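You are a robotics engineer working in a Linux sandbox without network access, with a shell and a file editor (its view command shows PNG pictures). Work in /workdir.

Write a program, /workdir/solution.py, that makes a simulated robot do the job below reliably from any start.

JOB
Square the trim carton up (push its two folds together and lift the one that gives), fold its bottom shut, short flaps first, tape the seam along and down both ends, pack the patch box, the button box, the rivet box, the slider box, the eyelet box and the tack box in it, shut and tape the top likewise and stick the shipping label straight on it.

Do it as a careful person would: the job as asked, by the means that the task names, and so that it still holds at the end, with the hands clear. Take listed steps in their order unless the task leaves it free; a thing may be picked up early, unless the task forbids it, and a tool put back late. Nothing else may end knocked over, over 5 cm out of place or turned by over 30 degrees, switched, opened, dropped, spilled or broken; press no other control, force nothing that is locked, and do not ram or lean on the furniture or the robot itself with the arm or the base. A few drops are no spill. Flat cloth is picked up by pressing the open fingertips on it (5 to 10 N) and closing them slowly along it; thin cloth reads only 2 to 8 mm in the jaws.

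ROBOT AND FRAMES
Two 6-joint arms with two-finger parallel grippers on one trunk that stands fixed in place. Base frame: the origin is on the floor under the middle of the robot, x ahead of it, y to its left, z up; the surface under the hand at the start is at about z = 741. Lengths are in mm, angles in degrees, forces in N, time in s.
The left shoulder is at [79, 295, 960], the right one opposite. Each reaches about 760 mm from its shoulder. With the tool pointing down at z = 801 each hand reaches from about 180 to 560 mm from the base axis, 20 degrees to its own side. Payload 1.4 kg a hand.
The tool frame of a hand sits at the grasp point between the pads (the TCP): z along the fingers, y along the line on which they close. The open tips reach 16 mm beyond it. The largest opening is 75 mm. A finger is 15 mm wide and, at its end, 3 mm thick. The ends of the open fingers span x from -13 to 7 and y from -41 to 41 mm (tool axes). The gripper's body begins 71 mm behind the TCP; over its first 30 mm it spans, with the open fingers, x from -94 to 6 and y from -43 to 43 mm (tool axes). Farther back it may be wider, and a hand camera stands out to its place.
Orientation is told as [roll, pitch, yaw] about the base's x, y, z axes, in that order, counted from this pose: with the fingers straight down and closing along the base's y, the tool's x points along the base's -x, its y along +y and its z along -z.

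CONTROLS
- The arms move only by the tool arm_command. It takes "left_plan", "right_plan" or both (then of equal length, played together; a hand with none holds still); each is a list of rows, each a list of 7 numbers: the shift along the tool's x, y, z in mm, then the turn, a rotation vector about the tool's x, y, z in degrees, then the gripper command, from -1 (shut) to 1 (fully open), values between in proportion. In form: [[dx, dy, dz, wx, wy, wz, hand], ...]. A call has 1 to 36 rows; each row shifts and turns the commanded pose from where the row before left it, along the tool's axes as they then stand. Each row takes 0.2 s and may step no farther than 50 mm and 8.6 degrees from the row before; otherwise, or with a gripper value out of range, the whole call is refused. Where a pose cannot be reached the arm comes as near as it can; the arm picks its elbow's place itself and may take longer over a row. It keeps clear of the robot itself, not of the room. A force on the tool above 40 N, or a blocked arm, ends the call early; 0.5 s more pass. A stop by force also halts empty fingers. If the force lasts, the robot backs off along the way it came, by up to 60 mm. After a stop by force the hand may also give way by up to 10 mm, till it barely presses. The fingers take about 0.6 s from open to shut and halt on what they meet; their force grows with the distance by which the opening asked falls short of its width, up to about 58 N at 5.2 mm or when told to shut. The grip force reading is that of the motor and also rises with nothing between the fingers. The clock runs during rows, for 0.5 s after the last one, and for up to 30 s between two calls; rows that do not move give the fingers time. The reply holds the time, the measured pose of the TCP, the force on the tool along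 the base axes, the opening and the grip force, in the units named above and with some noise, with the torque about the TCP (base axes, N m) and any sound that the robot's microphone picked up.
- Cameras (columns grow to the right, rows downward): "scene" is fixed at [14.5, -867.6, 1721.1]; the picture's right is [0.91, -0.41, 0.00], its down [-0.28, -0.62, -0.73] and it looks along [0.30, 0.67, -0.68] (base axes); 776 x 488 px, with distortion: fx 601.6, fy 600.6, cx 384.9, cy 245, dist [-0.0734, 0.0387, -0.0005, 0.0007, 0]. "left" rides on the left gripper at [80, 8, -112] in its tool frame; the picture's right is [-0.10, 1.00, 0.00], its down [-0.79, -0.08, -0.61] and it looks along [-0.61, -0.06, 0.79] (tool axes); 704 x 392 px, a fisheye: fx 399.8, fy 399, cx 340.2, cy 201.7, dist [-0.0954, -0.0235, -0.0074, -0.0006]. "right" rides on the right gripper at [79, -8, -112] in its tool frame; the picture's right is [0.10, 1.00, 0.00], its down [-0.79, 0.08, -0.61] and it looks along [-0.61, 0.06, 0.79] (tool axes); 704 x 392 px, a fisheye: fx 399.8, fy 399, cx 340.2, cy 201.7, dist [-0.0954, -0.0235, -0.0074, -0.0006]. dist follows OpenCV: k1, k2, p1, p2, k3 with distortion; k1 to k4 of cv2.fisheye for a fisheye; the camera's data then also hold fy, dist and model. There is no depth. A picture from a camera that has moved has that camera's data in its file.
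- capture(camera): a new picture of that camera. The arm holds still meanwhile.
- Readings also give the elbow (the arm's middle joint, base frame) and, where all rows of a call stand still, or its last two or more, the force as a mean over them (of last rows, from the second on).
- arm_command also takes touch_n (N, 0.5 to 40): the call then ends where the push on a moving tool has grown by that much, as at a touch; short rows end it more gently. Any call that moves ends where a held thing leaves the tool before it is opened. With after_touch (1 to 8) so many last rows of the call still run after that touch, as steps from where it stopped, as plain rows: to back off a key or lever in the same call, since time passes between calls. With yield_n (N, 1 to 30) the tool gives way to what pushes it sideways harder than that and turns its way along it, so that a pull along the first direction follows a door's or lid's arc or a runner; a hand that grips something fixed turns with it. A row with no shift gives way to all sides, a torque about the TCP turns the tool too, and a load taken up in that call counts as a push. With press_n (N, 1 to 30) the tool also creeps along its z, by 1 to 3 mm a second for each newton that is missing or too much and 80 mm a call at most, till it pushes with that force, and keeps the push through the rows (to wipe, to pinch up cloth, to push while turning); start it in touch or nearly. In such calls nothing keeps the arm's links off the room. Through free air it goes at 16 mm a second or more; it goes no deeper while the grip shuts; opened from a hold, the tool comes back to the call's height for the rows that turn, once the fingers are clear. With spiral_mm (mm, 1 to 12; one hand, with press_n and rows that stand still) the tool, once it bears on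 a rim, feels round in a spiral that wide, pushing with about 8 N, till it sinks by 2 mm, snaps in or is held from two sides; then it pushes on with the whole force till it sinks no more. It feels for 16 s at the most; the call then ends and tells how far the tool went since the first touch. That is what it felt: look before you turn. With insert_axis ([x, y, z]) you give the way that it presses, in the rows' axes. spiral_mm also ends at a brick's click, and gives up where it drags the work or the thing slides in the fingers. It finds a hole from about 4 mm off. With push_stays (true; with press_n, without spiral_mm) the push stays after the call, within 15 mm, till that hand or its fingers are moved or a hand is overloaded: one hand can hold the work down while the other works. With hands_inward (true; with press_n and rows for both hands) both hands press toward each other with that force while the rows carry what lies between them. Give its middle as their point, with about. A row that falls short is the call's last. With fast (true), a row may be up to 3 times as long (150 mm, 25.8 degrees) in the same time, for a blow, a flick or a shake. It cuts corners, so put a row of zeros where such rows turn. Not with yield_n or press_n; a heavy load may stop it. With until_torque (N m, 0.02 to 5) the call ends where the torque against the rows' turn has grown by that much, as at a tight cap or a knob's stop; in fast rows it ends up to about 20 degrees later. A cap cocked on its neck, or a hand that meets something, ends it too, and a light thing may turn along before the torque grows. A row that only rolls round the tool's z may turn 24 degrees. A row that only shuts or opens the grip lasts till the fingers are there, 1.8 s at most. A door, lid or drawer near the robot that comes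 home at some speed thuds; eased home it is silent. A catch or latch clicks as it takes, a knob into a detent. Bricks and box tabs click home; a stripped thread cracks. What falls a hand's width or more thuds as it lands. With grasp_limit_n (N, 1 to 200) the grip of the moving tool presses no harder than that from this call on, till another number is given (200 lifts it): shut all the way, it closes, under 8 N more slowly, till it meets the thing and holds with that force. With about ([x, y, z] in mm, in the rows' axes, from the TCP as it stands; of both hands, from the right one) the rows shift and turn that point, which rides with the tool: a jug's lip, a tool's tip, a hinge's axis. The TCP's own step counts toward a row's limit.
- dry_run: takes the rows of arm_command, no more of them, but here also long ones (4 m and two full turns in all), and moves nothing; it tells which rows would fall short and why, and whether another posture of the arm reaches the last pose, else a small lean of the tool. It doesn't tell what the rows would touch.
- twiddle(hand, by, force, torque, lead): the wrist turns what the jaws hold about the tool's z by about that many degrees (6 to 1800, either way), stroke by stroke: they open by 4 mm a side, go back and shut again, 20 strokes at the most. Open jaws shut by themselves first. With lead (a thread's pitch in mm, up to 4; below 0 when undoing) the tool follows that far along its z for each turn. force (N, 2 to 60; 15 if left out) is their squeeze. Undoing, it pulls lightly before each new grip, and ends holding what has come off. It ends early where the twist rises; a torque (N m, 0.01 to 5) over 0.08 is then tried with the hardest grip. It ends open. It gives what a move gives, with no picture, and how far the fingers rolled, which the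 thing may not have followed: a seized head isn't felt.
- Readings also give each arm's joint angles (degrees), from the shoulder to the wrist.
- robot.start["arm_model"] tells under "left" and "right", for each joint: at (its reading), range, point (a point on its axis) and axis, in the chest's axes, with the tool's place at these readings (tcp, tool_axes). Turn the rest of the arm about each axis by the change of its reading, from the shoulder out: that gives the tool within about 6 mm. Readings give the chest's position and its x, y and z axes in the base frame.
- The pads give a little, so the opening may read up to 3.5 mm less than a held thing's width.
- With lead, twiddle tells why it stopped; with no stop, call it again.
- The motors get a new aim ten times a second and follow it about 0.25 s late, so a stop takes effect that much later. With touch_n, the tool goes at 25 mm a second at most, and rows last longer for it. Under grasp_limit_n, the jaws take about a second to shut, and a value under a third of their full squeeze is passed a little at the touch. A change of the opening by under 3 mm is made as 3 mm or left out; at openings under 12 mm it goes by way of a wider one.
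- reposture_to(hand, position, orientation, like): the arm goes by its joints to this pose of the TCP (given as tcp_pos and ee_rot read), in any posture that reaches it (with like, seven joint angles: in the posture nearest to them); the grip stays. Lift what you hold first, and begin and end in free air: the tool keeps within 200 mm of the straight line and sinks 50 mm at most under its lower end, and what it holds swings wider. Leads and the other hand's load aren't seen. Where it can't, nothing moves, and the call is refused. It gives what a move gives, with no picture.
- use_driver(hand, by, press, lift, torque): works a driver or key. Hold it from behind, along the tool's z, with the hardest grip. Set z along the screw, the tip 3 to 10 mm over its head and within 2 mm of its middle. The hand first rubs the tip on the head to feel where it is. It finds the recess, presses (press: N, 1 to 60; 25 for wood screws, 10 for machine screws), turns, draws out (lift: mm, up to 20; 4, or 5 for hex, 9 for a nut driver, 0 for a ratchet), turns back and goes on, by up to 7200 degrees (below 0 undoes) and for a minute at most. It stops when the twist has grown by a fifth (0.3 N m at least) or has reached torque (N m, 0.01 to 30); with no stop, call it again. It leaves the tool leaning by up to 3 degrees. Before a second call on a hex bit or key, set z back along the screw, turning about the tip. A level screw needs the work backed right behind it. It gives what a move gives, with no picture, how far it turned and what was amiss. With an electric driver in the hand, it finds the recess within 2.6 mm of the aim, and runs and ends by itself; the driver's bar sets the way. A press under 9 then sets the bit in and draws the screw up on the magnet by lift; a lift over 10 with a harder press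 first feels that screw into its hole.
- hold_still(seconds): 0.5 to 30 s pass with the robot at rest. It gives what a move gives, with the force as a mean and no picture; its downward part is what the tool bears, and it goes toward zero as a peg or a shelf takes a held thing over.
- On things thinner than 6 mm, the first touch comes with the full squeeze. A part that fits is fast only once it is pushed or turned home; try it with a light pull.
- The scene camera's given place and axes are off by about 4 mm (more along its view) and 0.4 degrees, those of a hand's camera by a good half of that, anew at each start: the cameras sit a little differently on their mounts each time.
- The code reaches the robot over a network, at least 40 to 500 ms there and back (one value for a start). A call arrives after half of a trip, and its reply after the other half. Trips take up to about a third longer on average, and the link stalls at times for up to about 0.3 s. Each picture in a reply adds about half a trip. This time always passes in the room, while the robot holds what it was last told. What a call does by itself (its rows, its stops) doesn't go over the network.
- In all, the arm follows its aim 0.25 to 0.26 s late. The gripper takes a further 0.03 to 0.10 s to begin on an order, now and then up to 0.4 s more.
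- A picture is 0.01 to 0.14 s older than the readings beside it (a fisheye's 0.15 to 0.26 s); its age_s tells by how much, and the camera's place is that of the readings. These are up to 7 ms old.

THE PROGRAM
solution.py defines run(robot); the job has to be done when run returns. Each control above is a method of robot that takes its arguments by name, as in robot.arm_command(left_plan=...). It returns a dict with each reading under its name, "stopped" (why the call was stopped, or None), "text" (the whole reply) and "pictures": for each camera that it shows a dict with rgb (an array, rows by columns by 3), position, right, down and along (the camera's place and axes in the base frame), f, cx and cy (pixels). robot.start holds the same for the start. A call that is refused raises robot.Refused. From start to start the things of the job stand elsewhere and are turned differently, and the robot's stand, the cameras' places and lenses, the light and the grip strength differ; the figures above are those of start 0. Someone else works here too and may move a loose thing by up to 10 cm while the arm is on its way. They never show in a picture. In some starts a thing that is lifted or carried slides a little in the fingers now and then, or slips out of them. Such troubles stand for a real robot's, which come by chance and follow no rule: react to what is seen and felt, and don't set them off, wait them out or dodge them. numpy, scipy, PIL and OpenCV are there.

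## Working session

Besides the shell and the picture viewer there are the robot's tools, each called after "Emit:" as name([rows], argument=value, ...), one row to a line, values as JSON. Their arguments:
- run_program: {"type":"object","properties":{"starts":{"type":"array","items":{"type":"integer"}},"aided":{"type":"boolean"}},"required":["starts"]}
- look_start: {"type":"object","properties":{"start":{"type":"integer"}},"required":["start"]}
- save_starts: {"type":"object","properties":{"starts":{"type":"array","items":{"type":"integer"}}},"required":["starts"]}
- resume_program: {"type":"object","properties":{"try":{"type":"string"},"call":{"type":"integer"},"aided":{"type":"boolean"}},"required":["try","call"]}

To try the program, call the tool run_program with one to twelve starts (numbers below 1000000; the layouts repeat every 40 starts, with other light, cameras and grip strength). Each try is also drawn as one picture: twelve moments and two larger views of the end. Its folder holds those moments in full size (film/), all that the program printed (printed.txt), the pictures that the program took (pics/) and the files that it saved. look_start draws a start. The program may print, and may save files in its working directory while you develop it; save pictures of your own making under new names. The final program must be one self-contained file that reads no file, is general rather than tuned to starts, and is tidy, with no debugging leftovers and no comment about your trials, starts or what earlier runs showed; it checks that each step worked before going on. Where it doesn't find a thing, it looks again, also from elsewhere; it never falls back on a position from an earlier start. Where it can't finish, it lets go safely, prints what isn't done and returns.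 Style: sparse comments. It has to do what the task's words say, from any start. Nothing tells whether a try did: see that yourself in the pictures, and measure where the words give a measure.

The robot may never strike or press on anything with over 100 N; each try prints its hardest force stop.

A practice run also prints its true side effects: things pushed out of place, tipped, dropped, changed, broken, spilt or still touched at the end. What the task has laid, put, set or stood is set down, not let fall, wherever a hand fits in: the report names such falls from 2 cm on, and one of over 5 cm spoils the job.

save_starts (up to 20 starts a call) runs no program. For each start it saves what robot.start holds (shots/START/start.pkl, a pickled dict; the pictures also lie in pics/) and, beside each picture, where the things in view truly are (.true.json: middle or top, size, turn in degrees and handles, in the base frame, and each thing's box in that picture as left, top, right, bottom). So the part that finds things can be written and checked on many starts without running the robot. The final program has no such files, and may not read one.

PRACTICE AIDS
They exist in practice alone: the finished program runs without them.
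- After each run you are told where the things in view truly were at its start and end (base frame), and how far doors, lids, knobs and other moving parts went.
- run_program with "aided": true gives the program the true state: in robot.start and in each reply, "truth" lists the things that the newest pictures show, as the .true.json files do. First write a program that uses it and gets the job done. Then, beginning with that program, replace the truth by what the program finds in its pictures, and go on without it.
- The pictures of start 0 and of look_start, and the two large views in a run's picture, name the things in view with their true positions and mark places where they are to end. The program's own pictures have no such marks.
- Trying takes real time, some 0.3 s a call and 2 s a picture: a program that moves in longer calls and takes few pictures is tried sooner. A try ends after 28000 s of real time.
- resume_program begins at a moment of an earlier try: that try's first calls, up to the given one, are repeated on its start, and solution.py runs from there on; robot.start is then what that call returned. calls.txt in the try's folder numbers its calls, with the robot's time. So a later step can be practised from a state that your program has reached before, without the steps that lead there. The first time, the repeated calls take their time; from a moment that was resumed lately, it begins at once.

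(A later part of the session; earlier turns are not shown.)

Emit:
run_program(starts=[18], aided=true)

```text
start 18: the program ran to its end; ended at 48 s after 27 calls; force stops 0; side effects: none; picture: runs/013_start18/film.png
truly, at the start (base frame, mm): trim carton middle [313.0, 43.0, 743.0], turned -87.0 degrees; patch box middle [592.0, 93.0, 758.0], turned -125.0 degrees; trim carton inside top [268.0, 41.0, 829.0], turned -87.0 degrees; button box middle [339.0, 318.0, 757.0], turned 113.0 degrees; rivet box middle [425.0, 262.0, 755.0], turned 68.0 degrees; slider box middle [246.0, 385.0, 755.0], turned -112.0 degrees; eyelet box middle [523.0, 315.0, 754.0], turned -140.0 degrees; tack box middle [605.0, 199.0, 754.0], turned 75.0 degrees; shipping label middle [516.0, -362.0, 815.0], turned -82.0 degrees; trim carton back bottom flap middle [227.0, -132.0, 753.0], turned to 0.0 degrees (shut 90.0, open 0.0); trim carton back wall middle [321.0, -127.0, 753.0], turned to 178.0 degrees (shut 90.0, open 0.0); trim carton front bottom flap middle [219.0, 38.0, 743.0], turned to 0.0 degrees (shut 90.0, open 0.0); trim carton left bottom flap middle [221.0, 73.0, 750.0], turned to 0.0 degrees (shut 90.0, open 0.0); trim carton left wall middle [311.0, 78.0, 750.0], turned to 2.0 degrees (shut 90.0, open 0.0); trim carton back top flap middle [415.0, -123.0, 753.0], turned to 0.0 degrees (shut 90.0, open 0.0); trim carton front top flap middle [407.0, 47.0, 743.0], turned to 0.0 degrees (shut 90.0, open 0.0)
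truly, at the end (base frame, mm): trim carton middle [293.0, 99.0, 743.0], turned -84.0 degrees; patch box middle [592.0, 93.0, 758.0], turned -125.0 degrees; trim carton inside top [248.0, 95.0, 830.0], turned -84.0 degrees; button box middle [346.0, 364.0, 757.0], turned 92.0 degrees; rivet box middle [427.0, 267.0, 755.0], turned 66.0 degrees; slider box middle [246.0, 385.0, 755.0], turned -112.0 degrees; eyelet box middle [523.0, 315.0, 754.0], turned -140.0 degrees; tack box middle [605.0, 199.0, 754.0], turned 75.0 degrees; shipping label middle [516.0, -362.0, 815.0], turned -82.0 degrees; trim carton left wall middle [289.0, 135.0, 754.0], turned to 5.1 degrees (shut 90.0, open 0.0); trim carton left top flap middle [378.0, 144.0, 754.0], turned to 0.2 degrees (shut 90.0, open 0.0); trim carton back wall middle [310.0, -69.0, 762.0], turned to 174.9 degrees (shut 90.0, open 0.0); trim carton left bottom flap middle [199.0, 125.0, 754.0], turned to 0.5 degrees (shut 90.0, open 0.0); trim carton back bottom flap middle [217.0, -79.0, 762.0], turned to 0.5 degrees (shut 90.0, open 0.0); trim carton right bottom flap middle [224.0, -114.0, 750.0], turned to -0.1 degrees (shut 90.0, open 0.0); trim carton back top flap middle [404.0, -59.0, 762.0], turned to 0.3 degrees (shut 90.0, open 0.0)
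truly, parts that move: trim carton back bottom flap turns from 90 (shut) to 0 (open) degrees: 0 at the start, 0 to 0.5 on the way, 0.5 at the end; trim carton back wall turns from 90 (shut) to 0 (open) degrees: 178 at the start, 141.6 to 178 on the way, 174.9 at the end; trim carton front bottom flap turns from 90 (shut) to 0 (open) degrees: 0 at the start, -0.1 to 0 on the way, -0.1 at the end; trim carton left bottom flap turns from 90 (shut) to 0 (open) degrees: 0 at the start, 0 to 1.1 on the way, 0.5 at the end; trim carton left wall turns from 90 (shut) to 0 (open) degrees: 2 at the start, 2 to 38.4 on the way, 5.1 at the end; trim carton back top flap turns from 90 (shut) to 0 (open) degrees: 0 at the start, 0 to 0.3 on the way, 0.3 at the end; trim carton front top flap turns from 90 (shut) to 0 (open) degrees: 0 at the start, -0.2 to 0.2 on the way, -0.2 at the end; trim carton left top flap turns from 90 (shut) to 0 (open) degrees: 0 at the start, 0 to 0.8 on the way, 0.2 at the end
```

```bash
cd /workdir && cat runs/013_start18/log.txt
```

```text
r 8 307,-229,807 47,0,3 e 15,-26,-16 -6,-4,0 F 0,-9,-1 w 0.0  
    [316.0, 37.0, 754.0] -86.0 5 bw=178 lw=2 rw=2
l 9 287,153,739 -51,0,3 e 5,10,11 -1,1,2 F -1,20,16 w 0.0  
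r 9 307,-220,809 49,0,3 e 20,-34,-18 -8,-6,0 F 3,-15,1 w 0.0  
    [317.0, 35.0, 743.0] -85.0 0 bw=164 lw=16 rw=16
l 11 287,160,738 -55,0,3 e 5,4,11 -1,0,1 F -1,8,8 w 0.0  
r 11 306,-213,837 50,0,3 e 15,-21,-13 -6,-4,0 F 2,-6,1 w 0.0  
    [316.0, 34.0, 743.0] -85.0 0 bw=149 lw=31 rw=31
r 13 304,-176,874 52,0,3 e 3,-4,-4 -1,0,0 F 2,-2,0 w 0.0  
    [317.0, 32.0, 776.0] -87.0 16 bw=153 lw=27 rw=27
r 15 302,-129,896 52,0,3 e 4,-13,-4 -2,0,-1 F 2,-8,3 w 0.0  
    [318.0, 33.0, 780.0] -87.0 18 bw=142 lw=38 rw=38
r 16 300,-90,901 52,0,3 e 2,-2,-5 -1,0,0 F 2,-2,-1 w 0.0  
    [317.0, 45.0, 807.0] -84.0 32 bw=156 lw=24 rw=24
    [317.0, 45.0, 807.0] -84.0 32 bw=156 lw=24 rw=24
r 18 299,-66,889 50,0,3 e 0,-1,2 0,0,0 F -1,-2,1 w 0.0  
    [317.0, 50.0, 814.0] -84.0 36 bw=157 lw=23 rw=23
r 20 298,-45,874 45,0,3 e -2,-2,1 0,0,0 F 1,-1,0 w 0.0  
    [317.0, 55.0, 820.0] -84.0 40 bw=159 lw=21 rw=21
r 21 297,-26,862 40,0,3 e -1,-2,2 0,0,0 F -2,-2,0 w 0.0  
    [320.0, 62.0, 827.0] -82.0 44 bw=160 lw=20 rw=20
r 22 296,-7,850 35,0,3 e 0,-1,1 1,0,0 F 0,-2,1 w 0.0  
    [323.0, 70.0, 834.0] -79.0 49 bw=160 lw=20
    [323.0, 70.0, 834.0] -79.0 49 bw=160 lw=20
l 24 283,226,759 -62,0,3 e -1,-2,1 1,0,0 F 0,-3,2 w 0.0  
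    [316.0, 88.0, 827.0] -77.0 45 bw=160 lw=20 rw=20
l 26 277,353,872 -45,0,3 e 0,-5,-2 -1,1,0 F 1,1,-1 w 0.0  
    [316.0, 89.0, 827.0] -77.0 45 bw=160 lw=20 rw=20
r 28 295,14,838 30,0,3 e 1,1,3 1,0,0 F -2,-1,0 w 0.0  
    [305.0, 117.0, 827.0] -74.0 46 bw=160 lw=20 rw=20
r 29 294,32,823 25,0,3 e 1,0,2 1,0,0 F -3,-2,0 w 0.0  
    [305.0, 124.0, 833.0] -72.0 50 bw=160 lw=20
r 30 293,48,804 20,0,3 e 1,-1,3 1,0,0 F -4,-5,0 w 0.0  
    [306.0, 130.0, 839.0] -69.0 55 bw=160 lw=20
    [306.0, 130.0, 839.0] -69.0 55 bw=160 lw=20
r 33 294,31,893 25,0,3 e -3,-1,-7 -1,0,0 F 0,1,-1 w 0.0  
    [306.0, 129.0, 838.0] -69.0 54 bw=161 lw=19 rw=19
r 35 298,-51,952 30,0,3 e 2,1,-5 -1,0,0 F 4,2,0 w 0.0  
    [303.0, 120.0, 820.0] -77.0 41 bw=161 lw=19 rw=19
r 37 302,-131,1011 30,0,3 e -1,0,-7 -1,0,0 F 1,0,-1 w 0.0  
    [293.0, 99.0, 743.0] -84.0 0 bw=175 lw=5 rw=5
    [293.0, 99.0, 743.0] -84.0 0 bw=175 lw=5 rw=5
    [293.0, 99.0, 743.0] -84.0 0 bw=175 lw=5 rw=5
```

View /workdir/runs/013_start18/film.png

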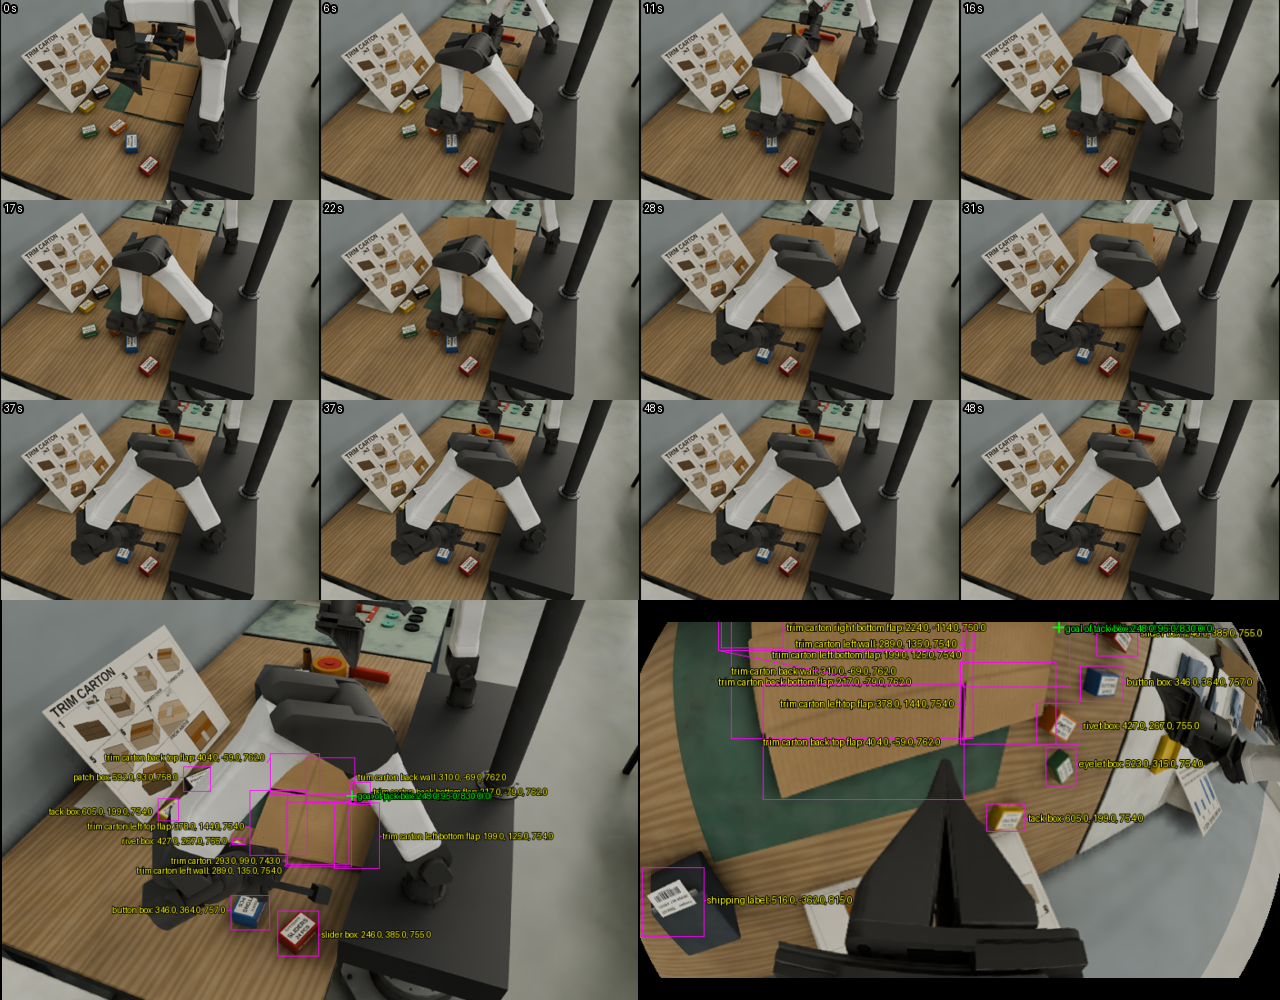

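```bash
cd /workdir && cat > t1.py <<'EOF'

def run(robot):
    b = Bot(robot)
    t = b.truth["trim carton"]
    O = V(*t["centre"][:2], 741); yaw = t["yaw"] + 90
    u = rz(yaw) @ V(0, -1, 0); w = rz(yaw) @ V(1, 0, 0)
    P = lambda a, c, h: O + u * a + w * c + EZ * h
    RR = lambda r, p=0: rz(yaw) @ rpy(r, 0, 0) @ turn(V(0,1,0), p)
    c = -10
    b.quiet = True
    b.go(left=tip(P(-135, c, 40), RR(-50)), right=tip(P(305, c, 40), RR(45)))
    b.go(left=tip(P(-135, c, -12), RR(-50)), right=tip(P(305, c, -12), RR(45)), step=15)
    b.go(left=tip(P(-105, c, -12), RR(-50)), right=tip(P(270, c, -3), RR(47)), step=8)
    b.snap("right")
    b.quiet = False
    b.go(right=tip(P(260,c,55), RR(47)), step=8)
    for k in range(1,8):
        b.go(left=tip(P(-105+k*6, c, -12), RR(-50-k)), right=tip(P(260-k*10,c,55+2*k), RR(47+k*1.5)), step=5)
        th = 180-b.truth["trim carton back wall"]["now"]
        if th > 6 or b.last["stopped"]: break
    def arc(a, roll, du, dz, pitch=0):
        R = RR(roll, pitch)
        return P(120 + 170*math.cos(math.radians(a)) + du, c, 5 + 170*math.sin(math.radians(a)) + dz) - R @ V(0, 6.5, -6), R, -1
    b.go(left=tip(P(-108, c, -12), RR(-55)), right=arc(28, 30, -35, 0), step=8)
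    for a, ro, du, dz, pi in ((45,15,-25,-8,0),(60,5,-20,-10,-5),(75,-5,-16,-12,-10),(90,-15,-14,-14,-15),(105,-25,-10,-18,-20)):
        b.go(right=arc(a,ro,du,dz,pi), step=8)
    b.snap("scene"); b.tell()
    b.go(right=arc(108,-30,0,-32,-25), step=8)
    b.go(left=tip(P(-170, c, 10), RR(-62)), step=10)
    b.go(left=tip(P(-300, c, 120), RR(-45)), step=30)
    for a, ro, du, dz, pi in ((120,-30,0,-30,-25),(135,-25,0,-28,-25),(150,-20,5,-22,-25)):
        b.go(right=arc(a,ro,du,dz,pi), step=8)
    b.snap("scene"); b.tell()
    for a, ro, du, dz, pi in ((135,-20,0,-10,-25),(115,-20,0,-5,-25),(95,-15,5,-5,-25),(70,-10,20,10,-25)):
        b.go(right=arc(a,ro,du,dz,pi), step=12)
    b.snap("scene"); b.tell()
    b.hold(10)
EOF
cat base.py bot0.py t1.py > solution.py; python3 -c "
from dev import *
print(to_rpy(rpy(-30,0,0)@turn(V(0,1,0),-25)))"
```

```text
[-32.5 -21.5  13.1]
```

Emit:
run_program(starts=[7], aided=true)

```text
start 7: the program ran to its end; ended at 57 s after 29 calls; force stops 0; side effects: none; picture: runs/014_start7/film.png
truly, at the start (base frame, mm): trim carton middle [406.0, -35.0, 743.0], turned -93.0 degrees; patch box middle [633.0, 15.0, 759.0], turned -124.0 degrees; trim carton inside top [361.0, -33.0, 829.0], turned -93.0 degrees; button box middle [359.0, 185.0, 757.0], turned 148.0 degrees; rivet box middle [633.0, 206.0, 755.0], turned -108.0 degrees; slider box middle [594.0, 301.0, 755.0], turned -48.0 degrees; eyelet box middle [635.0, -131.0, 754.0], turned 81.0 degrees; tack box middle [361.0, 346.0, 754.0], turned 72.0 degrees; shipping label middle [516.0, -414.0, 815.0], turned -85.0 degrees; trim carton front bottom flap middle [312.0, -30.0, 743.0], turned to 0.0 degrees (shut 90.0, open 0.0); trim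 carton left bottom flap middle [318.0, 5.0, 750.0], turned to 0.0 degrees (shut 90.0, open 0.0); trim carton left wall middle [408.0, 1.0, 750.0], turned to 2.0 degrees (shut 90.0, open 0.0); trim carton back bottom flap middle [305.0, -200.0, 753.0], turned to 0.0 degrees (shut 90.0, open 0.0); trim carton back wall middle [398.0, -204.0, 753.0], turned to 178.0 degrees (shut 90.0, open 0.0); trim carton right bottom flap middle [307.0, -235.0, 746.0], turned to -0.0 degrees (shut 90.0, open 0.0); trim carton right wall middle [397.0, -240.0, 746.0], turned to 2.0 degrees (shut 90.0, open 0.0)
truly, at the end (base frame, mm): trim carton middle [415.0, -1.0, 743.0], turned -92.0 degrees; patch box middle [633.0, 15.0, 759.0], turned -124.0 degrees; trim carton inside top [370.0, 1.0, 829.0], turned -92.0 degrees; button box middle [358.0, 188.0, 757.0], turned 149.0 degrees; rivet box middle [633.0, 206.0, 755.0], turned -108.0 degrees; slider box middle [594.0, 301.0, 755.0], turned -48.0 degrees; eyelet box middle [635.0, -131.0, 754.0], turned 81.0 degrees; tack box middle [361.0, 346.0, 754.0], turned 72.0 degrees; shipping label middle [516.0, -414.0, 815.0], turned -85.0 degrees; trim carton right wall middle [411.0, -124.0, 830.0], turned to 88.9 degrees (shut 90.0, open 0.0); trim carton right bottom flap middle [321.0, -121.0, 829.0], turned to -0.0 degrees (shut 90.0, open 0.0); trim carton left wall middle [419.0, 119.0, 830.0], turned to 88.9 degrees (shut 90.0, open 0.0); trim carton right top flap middle [501.0, -127.0, 829.0], turned to 0.0 degrees (shut 90.0, open 0.0); trim carton left bottom flap middle [329.0, 122.0, 830.0], turned to 0.0 degrees (shut 90.0, open 0.0); trim carton left top flap middle [509.0, 116.0, 830.0], turned to 0.0 degrees (shut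 90.0, open 0.0); trim carton back wall middle [415.0, -4.0, 916.0], turned to 91.1 degrees (shut 90.0, open 0.0)
truly, parts that move: trim carton front bottom flap turns from 90 (shut) to 0 (open) degrees: 0 at the start, 0 to 0.6 on the way, 0.6 at the end; trim carton left bottom flap turns from 90 (shut) to 0 (open) degrees: 0 at the start, 0 to 0 on the way, 0 at the end; trim carton left wall turns from 90 (shut) to 0 (open) degrees: 2 at the start, 2 to 135 on the way, 88.9 at the end; trim carton back bottom flap turns from 90 (shut) to 0 (open) degrees: 0 at the start, 0 to 0 on the way, 0 at the end; trim carton back wall turns from 90 (shut) to 0 (open) degrees: 178 at the start, 45 to 178 on the way, 91.1 at the end; trim carton right bottom flap turns from 90 (shut) to 0 (open) degrees: -0 at the start, -0 to -0 on the way, -0 at the end; trim carton right wall turns from 90 (shut) to 0 (open) degrees: 2 at the start, 2 to 135 on the way, 88.9 at the end; trim carton right top flap turns from 90 (shut) to 0 (open) degrees: -0 at the start, -0 to -0 on the way, 0 at the end
```

```bash
cd /workdir && cat runs/014_start7/log.txt; cat runs/014_start7/calls.txt | tail -5
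```

```text
r 9 382,-306,807 47,0,-3 e 3,-21,-14 -5,-2,1 F 1,-6,-1 w 0.0  
    [408.0, -33.0, 753.0] -92.0 4 bw=178 lw=2 rw=2
l 10 402,77,739 -51,0,-3 e 8,12,7 0,-1,1 F 1,8,8 w 0.0  
r 10 382,-296,809 49,0,-3 e 5,-30,-15 -7,-2,0 F 0,-9,-1 w 0.0  
    [411.0, -33.0, 753.0] -92.0 5 bw=178 lw=2 rw=2
l 11 402,71,739 -52,0,-3 e 12,17,7 1,-1,2 F -1,10,6 w 0.0  
r 11 383,-286,810 50,0,-3 e 9,-40,-18 -9,-4,0 F 1,-13,-1 w 0.0  
    [414.0, -33.0, 752.0] -92.0 4 bw=178 lw=2 rw=2
l 13 401,65,739 -53,0,-3 e 16,22,7 2,-2,2 F 1,12,7 w 0.0  
r 13 383,-277,812 52,0,-3 e 14,-48,-22 -11,-5,0 F 1,-14,-1 w 0.0  
    [419.0, -33.0, 752.0] -91.0 4 bw=178 lw=2 rw=2
l 14 401,59,738 -54,0,-3 e 18,27,7 3,-1,3 F -2,17,10 w 0.0  
r 14 384,-267,814 53,0,-3 e 17,-56,-25 -13,-6,0 F 1,-18,0 w 0.0  
    [421.0, -33.0, 743.0] -91.0 0 bw=168 lw=12 rw=12
l 16 402,86,738 -55,0,-3 e 16,12,7 1,-2,2 F -3,6,6 w 0.0  
r 16 384,-272,817 30,0,-3 e 6,-35,-11 -8,-2,0 F -2,-10,0 w 0.0  
    [419.0, -23.0, 743.0] -92.0 0 bw=162 lw=18 rw=18
r 17 385,-254,851 15,0,-3 e 1,-33,-5 -7,0,0 F 2,-9,2 w 0.0  
    [417.0, -24.0, 743.0] -93.0 0 bw=147 lw=33 rw=33
r 19 387,-225,877 5,-5,-3 e -2,-35,2 -7,0,0 F 0,-9,4 w 0.0  
    [417.0, -24.0, 743.0] -93.0 0 bw=133 lw=47 rw=47
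r 21 389,-189,893 -5,-10,-2 e -3,-32,13 -7,0,0 F -5,-7,6 w 0.0  
    [417.0, -24.0, 743.0] -93.0 0 bw=116 lw=64 rw=64
r 23 392,-148,898 -16,-14,1 e -4,-27,24 -6,0,1 F -3,-5,10 w 0.0  
    [417.0, -24.0, 744.0] -93.0 1 bw=99 lw=81 rw=81
r 25 394,-109,890 -26,-18,6 e -1,-9,8 -2,0,0 F -4,-4,0 w 0.0  
    [414.0, -27.0, 744.0] -93.0 1 bw=71 lw=109 rw=109
    [414.0, -27.0, 744.0] -93.0 1 bw=71 lw=109 rw=109
r 27 395,-110,874 -32,-21,10 e 3,0,11 0,-1,0 F 0,-1,3 w 0.0  
    [414.0, -28.0, 745.0] -93.0 1 bw=64 lw=116 rw=116
l 29 406,149,759 -62,0,-3 e 0,-1,2 0,0,0 F -2,-1,2 w 0.0  
    [411.0, -27.0, 743.0] -91.0 0 bw=65 lw=115 rw=115
l 31 412,276,872 -45,0,-3 e -2,-2,-4 -1,1,0 F 3,1,-2 w 0.0  
    [411.0, -27.0, 743.0] -91.0 0 bw=65 lw=115 rw=115
r 33 396,-78,862 -32,-21,10 e 0,-4,5 0,0,0 F -3,-4,0 w 0.0  
    [411.0, -23.0, 743.0] -91.0 0 bw=54 lw=126 rw=126
r 35 398,-43,836 -27,-23,8 e 1,-10,12 -2,0,0 F -1,-4,4 w 0.0  
    [414.0, -16.0, 743.0] -91.0 0 bw=45 lw=135 rw=135
r 37 399,-20,806 -22,-23,6 e 2,-24,38 -5,-1,1 F -1,-1,12 w 0.0  
    [416.0, -6.0, 743.0] -91.0 0 lw=135 rw=135
    [416.0, -6.0, 743.0] -91.0 0 lw=135 rw=135
r 39 398,-42,853 -22,-23,6 e -1,-5,-4 -2,1,0 F 1,2,0 w 0.0  
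    [415.0, -2.0, 743.0] -92.0 0 lw=133 rw=133
r 41 396,-91,892 -22,-23,6 e 0,1,-2 -1,0,0 F 4,5,1 w 0.0  
    [415.0, -1.0, 743.0] -92.0 0 bw=69 lw=111 rw=111
r 43 392,-152,907 -16,-24,4 e -1,1,-3 -1,0,0 F 2,2,0 w 0.0  
    [415.0, -1.0, 743.0] -92.0 0 bw=90 lw=90 rw=90
r 45 388,-240,912 -11,-25,2 e 1,0,-1 0,0,0 F 4,2,0 w 0.0  
    [415.0, -1.0, 743.0] -92.0 0 bw=91 lw=89 rw=89
    [415.0, -1.0, 743.0] -92.0 0 bw=91 lw=89 rw=89
    [415.0, -1.0, 743.0] -92.0 0 bw=91 lw=89 rw=89
25 41.0 s arm_command
26 43.0 s arm_command
27 45.4 s arm_command
28 45.7 s capture
29 56.6 s hold_still
```

View /workdir/runs/014_start7/film.png

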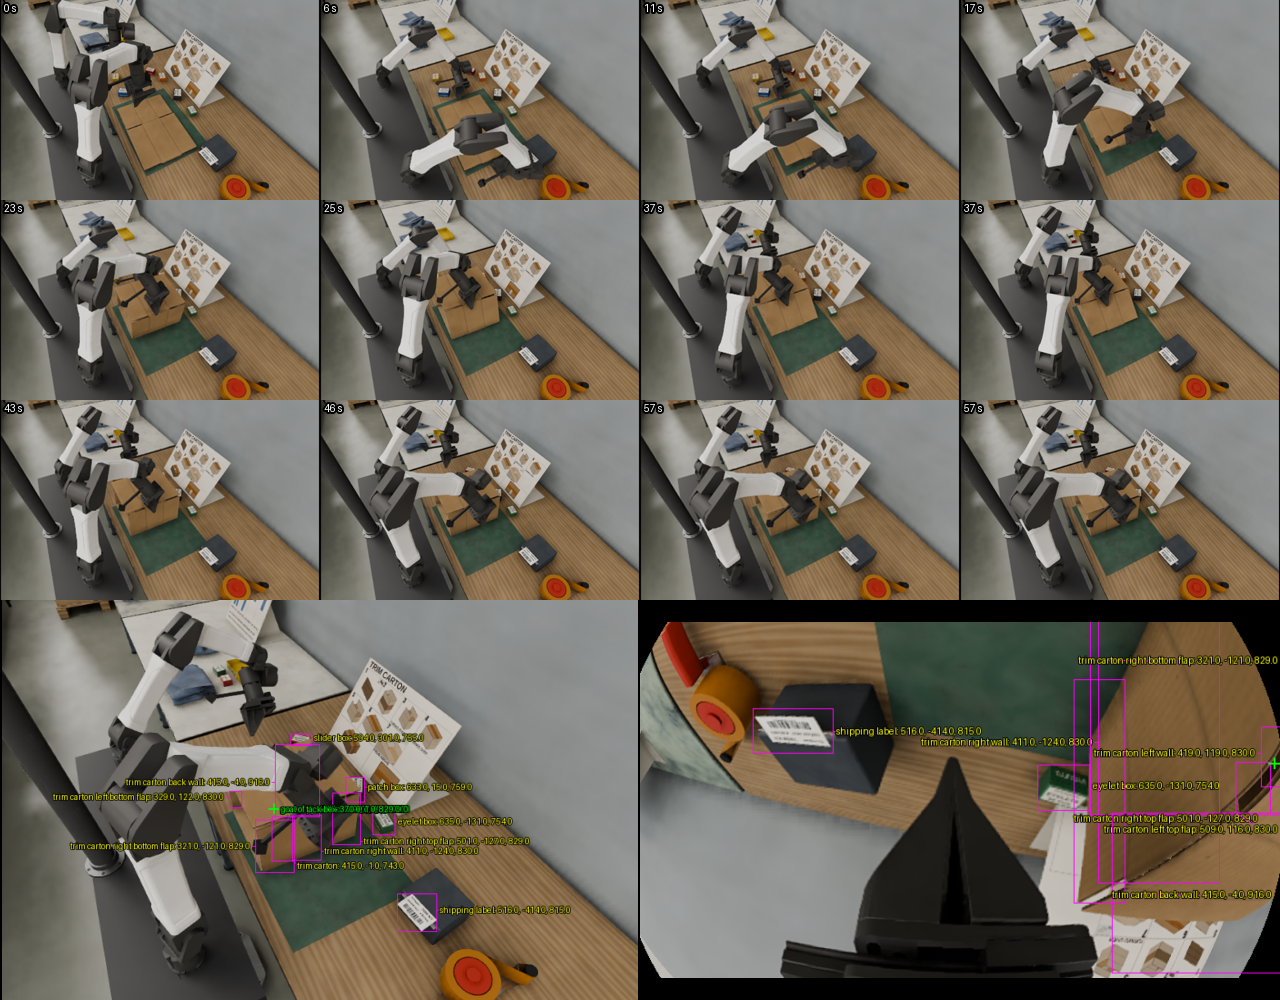

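```bash
cd /workdir && cat > k1.py <<'EOF'
from dev import *
import itertools,sys
def hand_in_gun(a,s,gx=-35):
    z=V(math.sin(math.radians(a)),0,-math.cos(math.radians(a))); y=V(0,s,0)
    return V(gx,0,0),np.column_stack([np.cross(y,z),y,z])
ROLLER=V(169,-24,8)
def gunR(m,phi):
    f=math.radians(phi)
    gx=-EZ*math.cos(f)-m*math.sin(f); gy=-m*math.cos(f)+EZ*math.sin(f)
    return np.column_stack([gx,gy,np.cross(gx,gy)])
def path(c,psi,z0,a,s,f1=-10,f2=50,f3=15):
    m=rz(psi)@V(1,0,0); hp,hR=hand_in_gun(a,s); out=[]
    for d,dz,f in [(-140,-55,f1),(-130,12,f1),(-60,12,10),(0,12,20),(60,12,30),(130,12,f2),(132,-55,f2),(132,-55,f3)]:
        G=gunR(m,f); r=V(*c,z0+dz)+m*d
        out.append((r+G@(hp-ROLLER),G@hR))
    return out
def check(side,P):
    q,e=reach(side,*P[0]); mg=99; worst=0
    if e>1: return -e,q
    for p,R in P:
        q,e=KIN[side].ik(p,R,q,15)
        if e>1: return -e,q
        mg=min(mg,KIN[side].margin(q),(q[2]-25))
    return mg,q
if __name__=="__main__":
  for z0 in (930,849):
    for s in (1,-1):
      for a in (0,25,45):
        print('z0',z0,'s',s,'a',a)
        for c in [(330,-50),(330,-150),(400,-50),(400,-150)]:
            print('  ',c,' '.join('%d:%d'%(psi,r) for psi in range(-180,180,20) for r in [check('right',path(c,psi,z0,a,s))[0]] if r>=0))
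        sys.stdout.flush()
EOF
time python3 k1.py
```

```text
z0 930 s 1 a 0
   (330, -50) 
   (330, -150) 
   (400, -50) 
   (400, -150) 
z0 930 s 1 a 25
   (330, -50) 
   (330, -150) 
   (400, -50) 
   (400, -150) 
z0 930 s 1 a 45
   (330, -50) 
   (330, -150) 
   (400, -50) 
   (400, -150) 
z0 930 s -1 a 0
   (330, -50) -180:1 100:14 120:25 140:31 160:16
   (330, -150) 80:7 100:16 120:24 140:19 160:3
   (400, -50) -180:1 100:22 120:34 140:32 160:13
   (400, -150) 80:14 100:25 120:32 140:17 160:1
z0 930 s -1 a 25
   (330, -50) 140:21 160:20
   (330, -150) 120:15 140:18
   (400, -50) 120:20 140:30
   (400, -150) 120:21 140:22
z0 930 s -1 a 45
   (330, -50) 
   (330, -150) 
   (400, -50) 
   (400, -150) 
z0 849 s 1 a 0
   (330, -50) 
   (330, -150) 
   (400, -50) 
   (400, -150) 
z0 849 s 1 a 25
   (330, -50) 
   (330, -150) 
   (400, -50) 
   (400, -150) 
z0 849 s 1 a 45
   (330, -50) 
   (330, -150) 
   (400, -50) 
   (400, -150) 
z0 849 s -1 a 0
   (330, -50) 100:1 120:17 140:12
   (330, -150) 100:4 120:12 140:0
   (400, -50) 100:14 120:26 140:11
   (400, -150) 80:1 100:16 120:13
z0 849 s -1 a 25
   (330, -50) 120:15 140:21 160:29
   (330, -150) 100:4 120:15 140:18 160:17
   (400, -50) 120:20 140:30 160:14
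   (400, -150) 100:15 120:21 140:29
z0 849 s -1 a 45
   (330, -50) 140:14
   (330, -150) 140:18
   (400, -50) 140:14
   (400, -150) 120:12 140:0
real	0m23.848s
user	0m23.861s
sys	0m0.040s
```

```bash
cd /workdir && grep -h -o "red tape gun[^;]*" runs/*/printed.txt | head; python3 -c "
from dev import *
ims=[]
for s in range(20):
    c=load(f'shots/{s}/pics/000_scene'); ims.append(top(c,770,150,650,-750,-250,2.0,100))
save('tmp/guns.png',ims,5)"
```

```text
(no output)
```

View /workdir/tmp/guns.png

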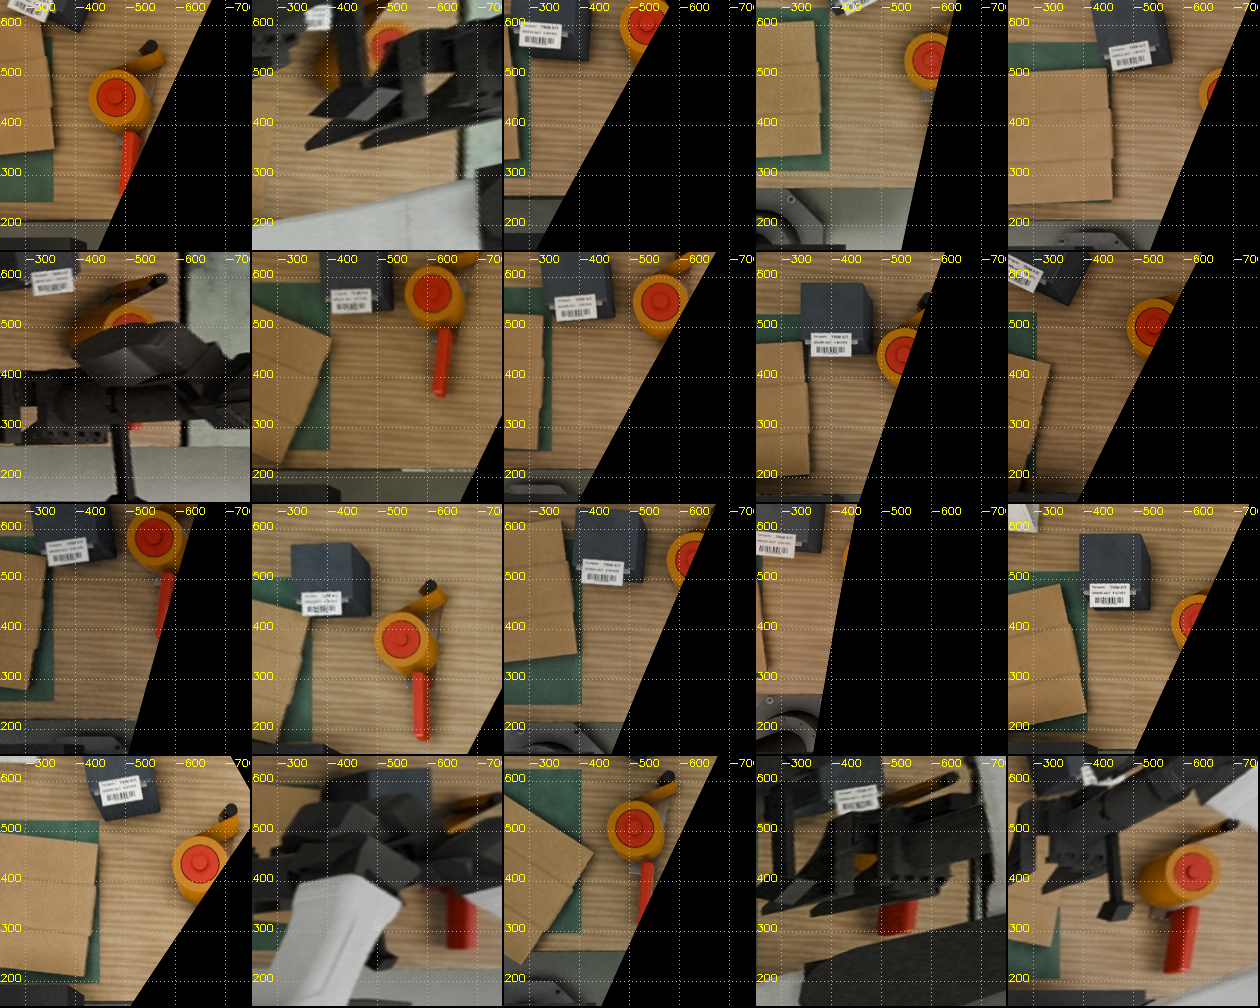

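```bash
cd /workdir && grep -l "red tape gun" runs/*/pics/*.json shots/*/pics/*.true.json 2>/dev/null | head; python3 - <<'EOF'
import json,glob
for f in sorted(glob.glob('/workdir/runs/*/pics/*.true.json')+glob.glob('/workdir/shots/*/pics/*.true.json')):
    for t in json.load(open(f))['things']:
        if 'gun' in t['name'] or 'tape' in t['name']: print(f,t); break
EOF
ls runs/014_start7/pics runs/003_start0/pics; grep -rh "gun" runs/*/printed.txt runs/*/log.txt | head -3
```

```text
runs/003_start0/pics:
000_left.json
000_left.png
000_right.json
000_right.png
000_scene.json
000_scene.png
005_scene.json
005_scene.png
007_right.json
007_right.png
009_right.json
009_right.png
011_right.json
011_right.png
014_right.json
014_right.png
016_right.json
016_right.png

runs/014_start7/pics:
000_left.json
000_left.png
000_right.json
000_right.png
000_scene.json
000_scene.png
005_right.json
005_right.png
020_scene.json
020_scene.png
029_scene.json
029_scene.png
035_scene.json
035_scene.png
```

```bash
cd /workdir && cat > t1.py <<'EOF'

def run(robot):
    b = Bot(robot)
    b.go(right=(V(380,-300,980), rpy(0,0,0), 1))
    b.go(right=(V(400,-560,900), rpy(0,-30,-15), 1))
    b.snap("right"); print(b.truth.get("red tape gun"))
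    b.go(right=(V(420,-570,880), rpy(0,-35,-6), 1))
    b.snap("right"); print(b.truth.get("red tape gun"))
    b.go(right=(V(440,-500,880), rpy(-20,-35,-6), 1))
    b.snap("right"); print(b.truth.get("red tape gun"))
    print([t for t in b.truth.values() if "tape" in t["name"]])
EOF
cat base.py bot0.py t1.py > solution.py
```

```text
(no output)
```

Emit:
resume_program(try="runs/014_start7", call=29, aided=true)

```text
start 7: the program ran to its end; ended at 65 s after 7 calls; force stops 0; side effects: none; picture: runs/015_start7/film.png
truly, at the start (base frame, mm): trim carton middle [406.0, -35.0, 743.0], turned -93.0 degrees; patch box middle [633.0, 15.0, 759.0], turned -124.0 degrees; trim carton inside top [361.0, -33.0, 829.0], turned -93.0 degrees; button box middle [359.0, 185.0, 757.0], turned 148.0 degrees; rivet box middle [633.0, 206.0, 755.0], turned -108.0 degrees; slider box middle [594.0, 301.0, 755.0], turned -48.0 degrees; eyelet box middle [635.0, -131.0, 754.0], turned 81.0 degrees; tack box middle [361.0, 346.0, 754.0], turned 72.0 degrees; shipping label middle [516.0, -414.0, 815.0], turned -85.0 degrees; trim carton front bottom flap middle [312.0, -30.0, 743.0], turned to 0.0 degrees (shut 90.0, open 0.0); trim carton left bottom flap middle [318.0, 5.0, 750.0], turned to 0.0 degrees (shut 90.0, open 0.0); trim carton left wall middle [408.0, 1.0, 750.0], turned to 2.0 degrees (shut 90.0, open 0.0); trim carton back bottom flap middle [305.0, -200.0, 753.0], turned to 0.0 degrees (shut 90.0, open 0.0); trim carton back wall middle [398.0, -204.0, 753.0], turned to 178.0 degrees (shut 90.0, open 0.0); trim carton right bottom flap middle [307.0, -235.0, 746.0], turned to -0.0 degrees (shut 90.0, open 0.0); trim carton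 right wall middle [397.0, -240.0, 746.0], turned to 2.0 degrees (shut 90.0, open 0.0)
truly, at the end (base frame, mm): trim carton middle [415.0, -1.0, 743.0], turned -92.0 degrees; patch box middle [633.0, 15.0, 759.0], turned -124.0 degrees; trim carton inside top [370.0, 1.0, 829.0], turned -92.0 degrees; button box middle [358.0, 188.0, 757.0], turned 149.0 degrees; rivet box middle [633.0, 206.0, 755.0], turned -108.0 degrees; slider box middle [594.0, 301.0, 755.0], turned -48.0 degrees; eyelet box middle [635.0, -131.0, 754.0], turned 81.0 degrees; tack box middle [361.0, 346.0, 754.0], turned 72.0 degrees; shipping label middle [516.0, -414.0, 815.0], turned -85.0 degrees; trim carton left wall middle [419.0, 119.0, 830.0], turned to 88.9 degrees (shut 90.0, open 0.0); red tape gun middle [503.0, -584.0, 769.0], turned 5.0 degrees; trim carton left bottom flap middle [329.0, 122.0, 830.0], turned to 0.0 degrees (shut 90.0, open 0.0); trim carton left top flap middle [509.0, 116.0, 830.0], turned to 0.0 degrees (shut 90.0, open 0.0); label feeder middle [577.0, -408.0, 777.0], turned -85.0 degrees; trim carton back wall middle [415.0, -4.0, 916.0], turned to 91.1 degrees (shut 90.0, open 0.0); trim carton back bottom flap middle [321.0, -1.0, 916.0], turned to 0.0 degrees (shut 90.0, open 0.0)
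truly, parts that move: trim carton front bottom flap turns from 90 (shut) to 0 (open) degrees: 0 at the start, 0 to 0.6 on the way, 0.6 at the end; trim carton left bottom flap turns from 90 (shut) to 0 (open) degrees: 0 at the start, 0 to 0 on the way, 0 at the end; trim carton left wall turns from 90 (shut) to 0 (open) degrees: 2 at the start, 2 to 135 on the way, 88.9 at the end; trim carton back bottom flap turns from 90 (shut) to 0 (open) degrees: 0 at the start, 0 to 0 on the way, 0 at the end; trim carton back wall turns from 90 (shut) to 0 (open) degrees: 178 at the start, 45 to 178 on the way, 91.1 at the end; trim carton right bottom flap turns from 90 (shut) to 0 (open) degrees: -0 at the start, -0 to -0 on the way, -0 at the end; trim carton right wall turns from 90 (shut) to 0 (open) degrees: 2 at the start, 2 to 135 on the way, 88.9 at the end; trim carton right top flap turns from 90 (shut) to 0 (open) degrees: -0 at the start, -0 to -0 on the way, 0 at the end
```

```bash
cd /workdir && cat runs/015_start7/log.txt; ls runs/015_start7/pics; python3 mont.py tmp/m.png 2 1 runs/015_start7/pics/*_right.png
```

```text
r 58 380,-300,980 0,0,0 e -5,1,3 0,-1,-1 F -4,0,-1 w 74.9  
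    [415.0, -1.0, 743.0] -92.0 0 bw=91 lw=89 rw=89
r 61 400,-560,900 0,-30,-15 e -4,0,1 0,0,0 F -2,3,0 w 74.9  
    [415.0, -1.0, 743.0] -92.0 0 bw=91 lw=89
{'name': 'red tape gun', 'centre': [503.0, -584.0, 769.0], 'size': [307.0, 125.0, 58.0], 'yaw': 5.0, 'tilt': 0, 'foot_top_z': [740.0, 798.0], 'handles': [[411.0, -610.0, 769.0]]}
r 62 420,-570,880 0,-35,-6 e -1,0,4 0,0,0 F 0,1,1 w 74.9  
    [415.0, -1.0, 743.0] -92.0 0 bw=91 lw=89
{'name': 'red tape gun', 'centre': [503.0, -584.0, 769.0], 'size': [307.0, 125.0, 58.0], 'yaw': 5.0, 'tilt': 0, 'foot_top_z': [740.0, 798.0], 'handles': [[411.0, -610.0, 769.0]]}
r 64 440,-500,880 -20,-35,-6 e -1,-1,-3 1,0,0 F 3,-3,-2 w 74.9  
    [415.0, -1.0, 743.0] -92.0 0 bw=91 lw=89
{'name': 'red tape gun', 'centre': [503.0, -584.0, 769.0], 'size': [307.0, 125.0, 58.0], 'yaw': 5.0, 'tilt': 0, 'foot_top_z': [740.0, 798.0], 'handles': [[411.0, -610.0, 769.0]]}
[{'name': 'red tape gun', 'centre': [503.0, -584.0, 769.0], 'size': [307.0, 125.0, 58.0], 'yaw': 5.0, 'tilt': 0, 'foot_top_z': [740.0, 798.0], 'handles': [[411.0, -610.0, 769.0]]}]
041_right.json
041_right.png
044_right.json
044_right.png
046_right.json
046_right.png
```

View /workdir/tmp/m.png

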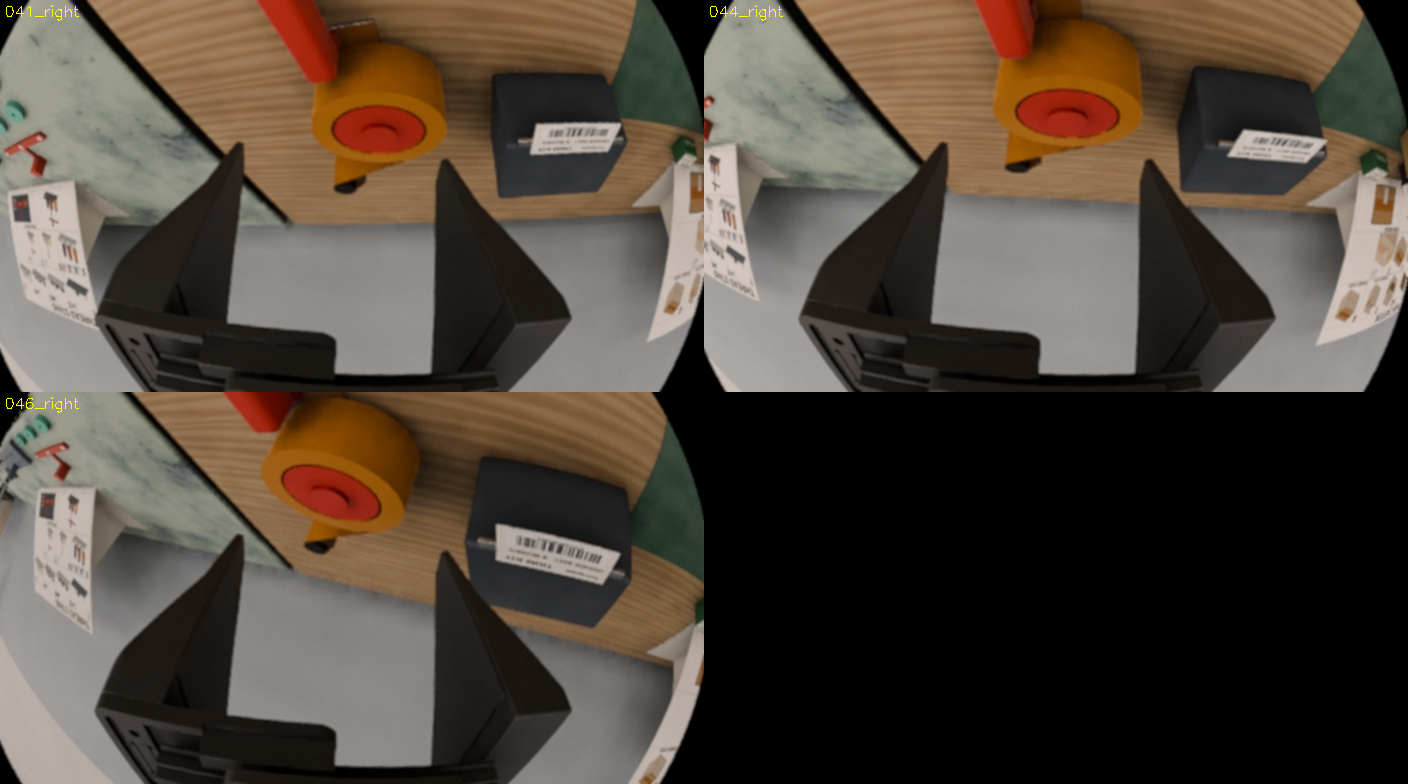

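```bash
cd /workdir && cat > t1.py <<'EOF'

def run(robot):
    b = Bot(robot)
    g = b.truth["red tape gun"]
    G0 = rz(g["yaw"]); H = V(*g["handles"][0]); G0p = H + G0 @ V(70,0,0)
    hR = rpy(0,-25,0); hp = V(-35,0,-5)
    tg = (G0p + G0 @ hp, G0 @ hR)
    b.go(right=(tg[0]+V(0,0,70), tg[1], 0.6), left=(V(400,60,980), rpy(-15,-15,0), -1))
    b.go(right=(tg[0]+V(0,0,25), tg[1], 0.6), left=(V(410,20,945), rpy(-15,-15,0), -1))
    b.settle(right=(tg[0]+V(0,0,25), tg[1]))
    b.snap("right")
    b.go(right=(b.cmd["right"][0]-V(0,0,28), b.cmd["right"][1], 0.6), left=(V(410,20,905), rpy(-15,-15,0), -1), step=10)
    b.go(right=(*b.cmd["right"], -1), n=4)
    b.snap("right")
    print(b.truth["red tape gun"])
    b.go(right=(tg[0]+V(0,0,110), tg[1]), step=15)
    b.snap("right")
    print(b.truth["red tape gun"])
    RO = V(169,-24,0)
    def at(x,y,yaw,z=845):
        G = rz(yaw)
        return V(x,y,z) + G @ (hp-RO), G @ hR
    b.go(right=at(480,-400,30,900))
    b.go(right=at(370,-180,68))
    b.snap("scene"); b.snap("right")
    print(b.truth["red tape gun"])
    for y in (-150,-135,-120,-105):
        b.go(right=at(370,y,68), step=8)
        print(b.last["text"][-300:] if y==-105 else "")
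    b.snap("scene")
    for x in (400,430,460):
        b.go(right=at(x,-105,68), step=8)
        print(b.truth["red tape gun"])
    b.snap("scene"); b.snap("right")
    for y in (-140,-170,-200):
        b.go(right=at(465,y,68), step=8)
    b.snap("scene"); b.snap("right")
    print([t for t in b.truth.values() if "tape" in t["name"]])
EOF
cat base.py bot0.py t1.py > solution.py; tail -1 runs/015_start7/calls.txt
```

```text
36 64.4 s capture
```

Emit:
resume_program(try="runs/015_start7", call=36, aided=true)

```text
start 7: the program ran to its end; ended at 99 s after 29 calls; force stops 0; side effects: tc carton back is still touched; tc gun is still touched; picture: runs/016_start7/film.png
truly, at the start (base frame, mm): trim carton middle [406.0, -35.0, 743.0], turned -93.0 degrees; patch box middle [633.0, 15.0, 759.0], turned -124.0 degrees; trim carton inside top [361.0, -33.0, 829.0], turned -93.0 degrees; button box middle [359.0, 185.0, 757.0], turned 148.0 degrees; rivet box middle [633.0, 206.0, 755.0], turned -108.0 degrees; slider box middle [594.0, 301.0, 755.0], turned -48.0 degrees; eyelet box middle [635.0, -131.0, 754.0], turned 81.0 degrees; tack box middle [361.0, 346.0, 754.0], turned 72.0 degrees; shipping label middle [516.0, -414.0, 815.0], turned -85.0 degrees; trim carton front bottom flap middle [312.0, -30.0, 743.0], turned to 0.0 degrees (shut 90.0, open 0.0); trim carton left bottom flap middle [318.0, 5.0, 750.0], turned to 0.0 degrees (shut 90.0, open 0.0); trim carton left wall middle [408.0, 1.0, 750.0], turned to 2.0 degrees (shut 90.0, open 0.0); trim carton back bottom flap middle [305.0, -200.0, 753.0], turned to 0.0 degrees (shut 90.0, open 0.0); trim carton back wall middle [398.0, -204.0, 753.0], turned to 178.0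 degrees (shut 90.0, open 0.0); trim carton right bottom flap middle [307.0, -235.0, 746.0], turned to -0.0 degrees (shut 90.0, open 0.0); trim carton right wall middle [397.0, -240.0, 746.0], turned to 2.0 degrees (shut 90.0, open 0.0)
truly, at the end (base frame, mm): patch box middle [633.0, 15.0, 759.0], turned -124.0 degrees; button box middle [358.0, 193.0, 757.0], turned 152.0 degrees; rivet box middle [633.0, 206.0, 755.0], turned -108.0 degrees; slider box middle [594.0, 301.0, 755.0], turned -48.0 degrees; eyelet box middle [635.0, -131.0, 754.0], turned 81.0 degrees; tack box middle [361.0, 346.0, 754.0], turned 72.0 degrees; shipping label middle [516.0, -414.0, 815.0], turned -85.0 degrees; trim carton back wall middle [420.0, -21.0, 908.0], turned to 108.6 degrees (shut 90.0, open 0.0); red tape gun middle [362.0, -327.0, 834.0], turned 66.0 degrees; trim carton back bottom flap middle [326.0, -17.0, 908.0], turned to 0.0 degrees (shut 90.0, open 0.0); trim carton back top flap middle [514.0, -26.0, 908.0], turned to 0.0 degrees (shut 90.0, open 0.0); trim carton left wall middle [427.0, 127.0, 826.0], turned to 71.4 degrees (shut 90.0, open 0.0); trim carton right wall middle [415.0, -116.0, 825.0], turned to 71.4 degrees (shut 90.0, open 0.0); trim carton left bottom flap middle [337.0, 131.0, 826.0], turned to 0.0 degrees (shut 90.0, open 0.0); trim carton left top flap middle [516.0, 123.0, 826.0], turned to 0.0 degrees (shut 90.0, open 0.0); trim carton right bottom flap middle [326.0, -112.0, 824.0], turned to -0.0 degrees (shut 90.0, open 0.0)
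truly, parts that move: trim carton front bottom flap turns from 90 (shut) to 0 (open) degrees: 0 at the start, 0 to 0.6 on the way, 0.6 at the end; trim carton left bottom flap turns from 90 (shut) to 0 (open) degrees: 0 at the start, 0 to 0 on the way, 0 at the end; trim carton left wall turns from 90 (shut) to 0 (open) degrees: 2 at the start, 2 to 88.9 on the way, 71.4 at the end; trim carton back bottom flap turns from 90 (shut) to 0 (open) degrees: 0 at the start, 0 to 0 on the way, 0 at the end; trim carton back wall turns from 90 (shut) to 0 (open) degrees: 178 at the start, 91.1 to 178 on the way, 108.6 at the end; trim carton right bottom flap turns from 90 (shut) to 0 (open) degrees: -0 at the start, -0 to -0 on the way, -0 at the end; trim carton right wall turns from 90 (shut) to 0 (open) degrees: 2 at the start, 2 to 88.9 on the way, 71.4 at the end; trim carton right top flap turns from 90 (shut) to 0 (open) degrees: 0 at the start, 0 to 0 on the way, 0 at the end
```

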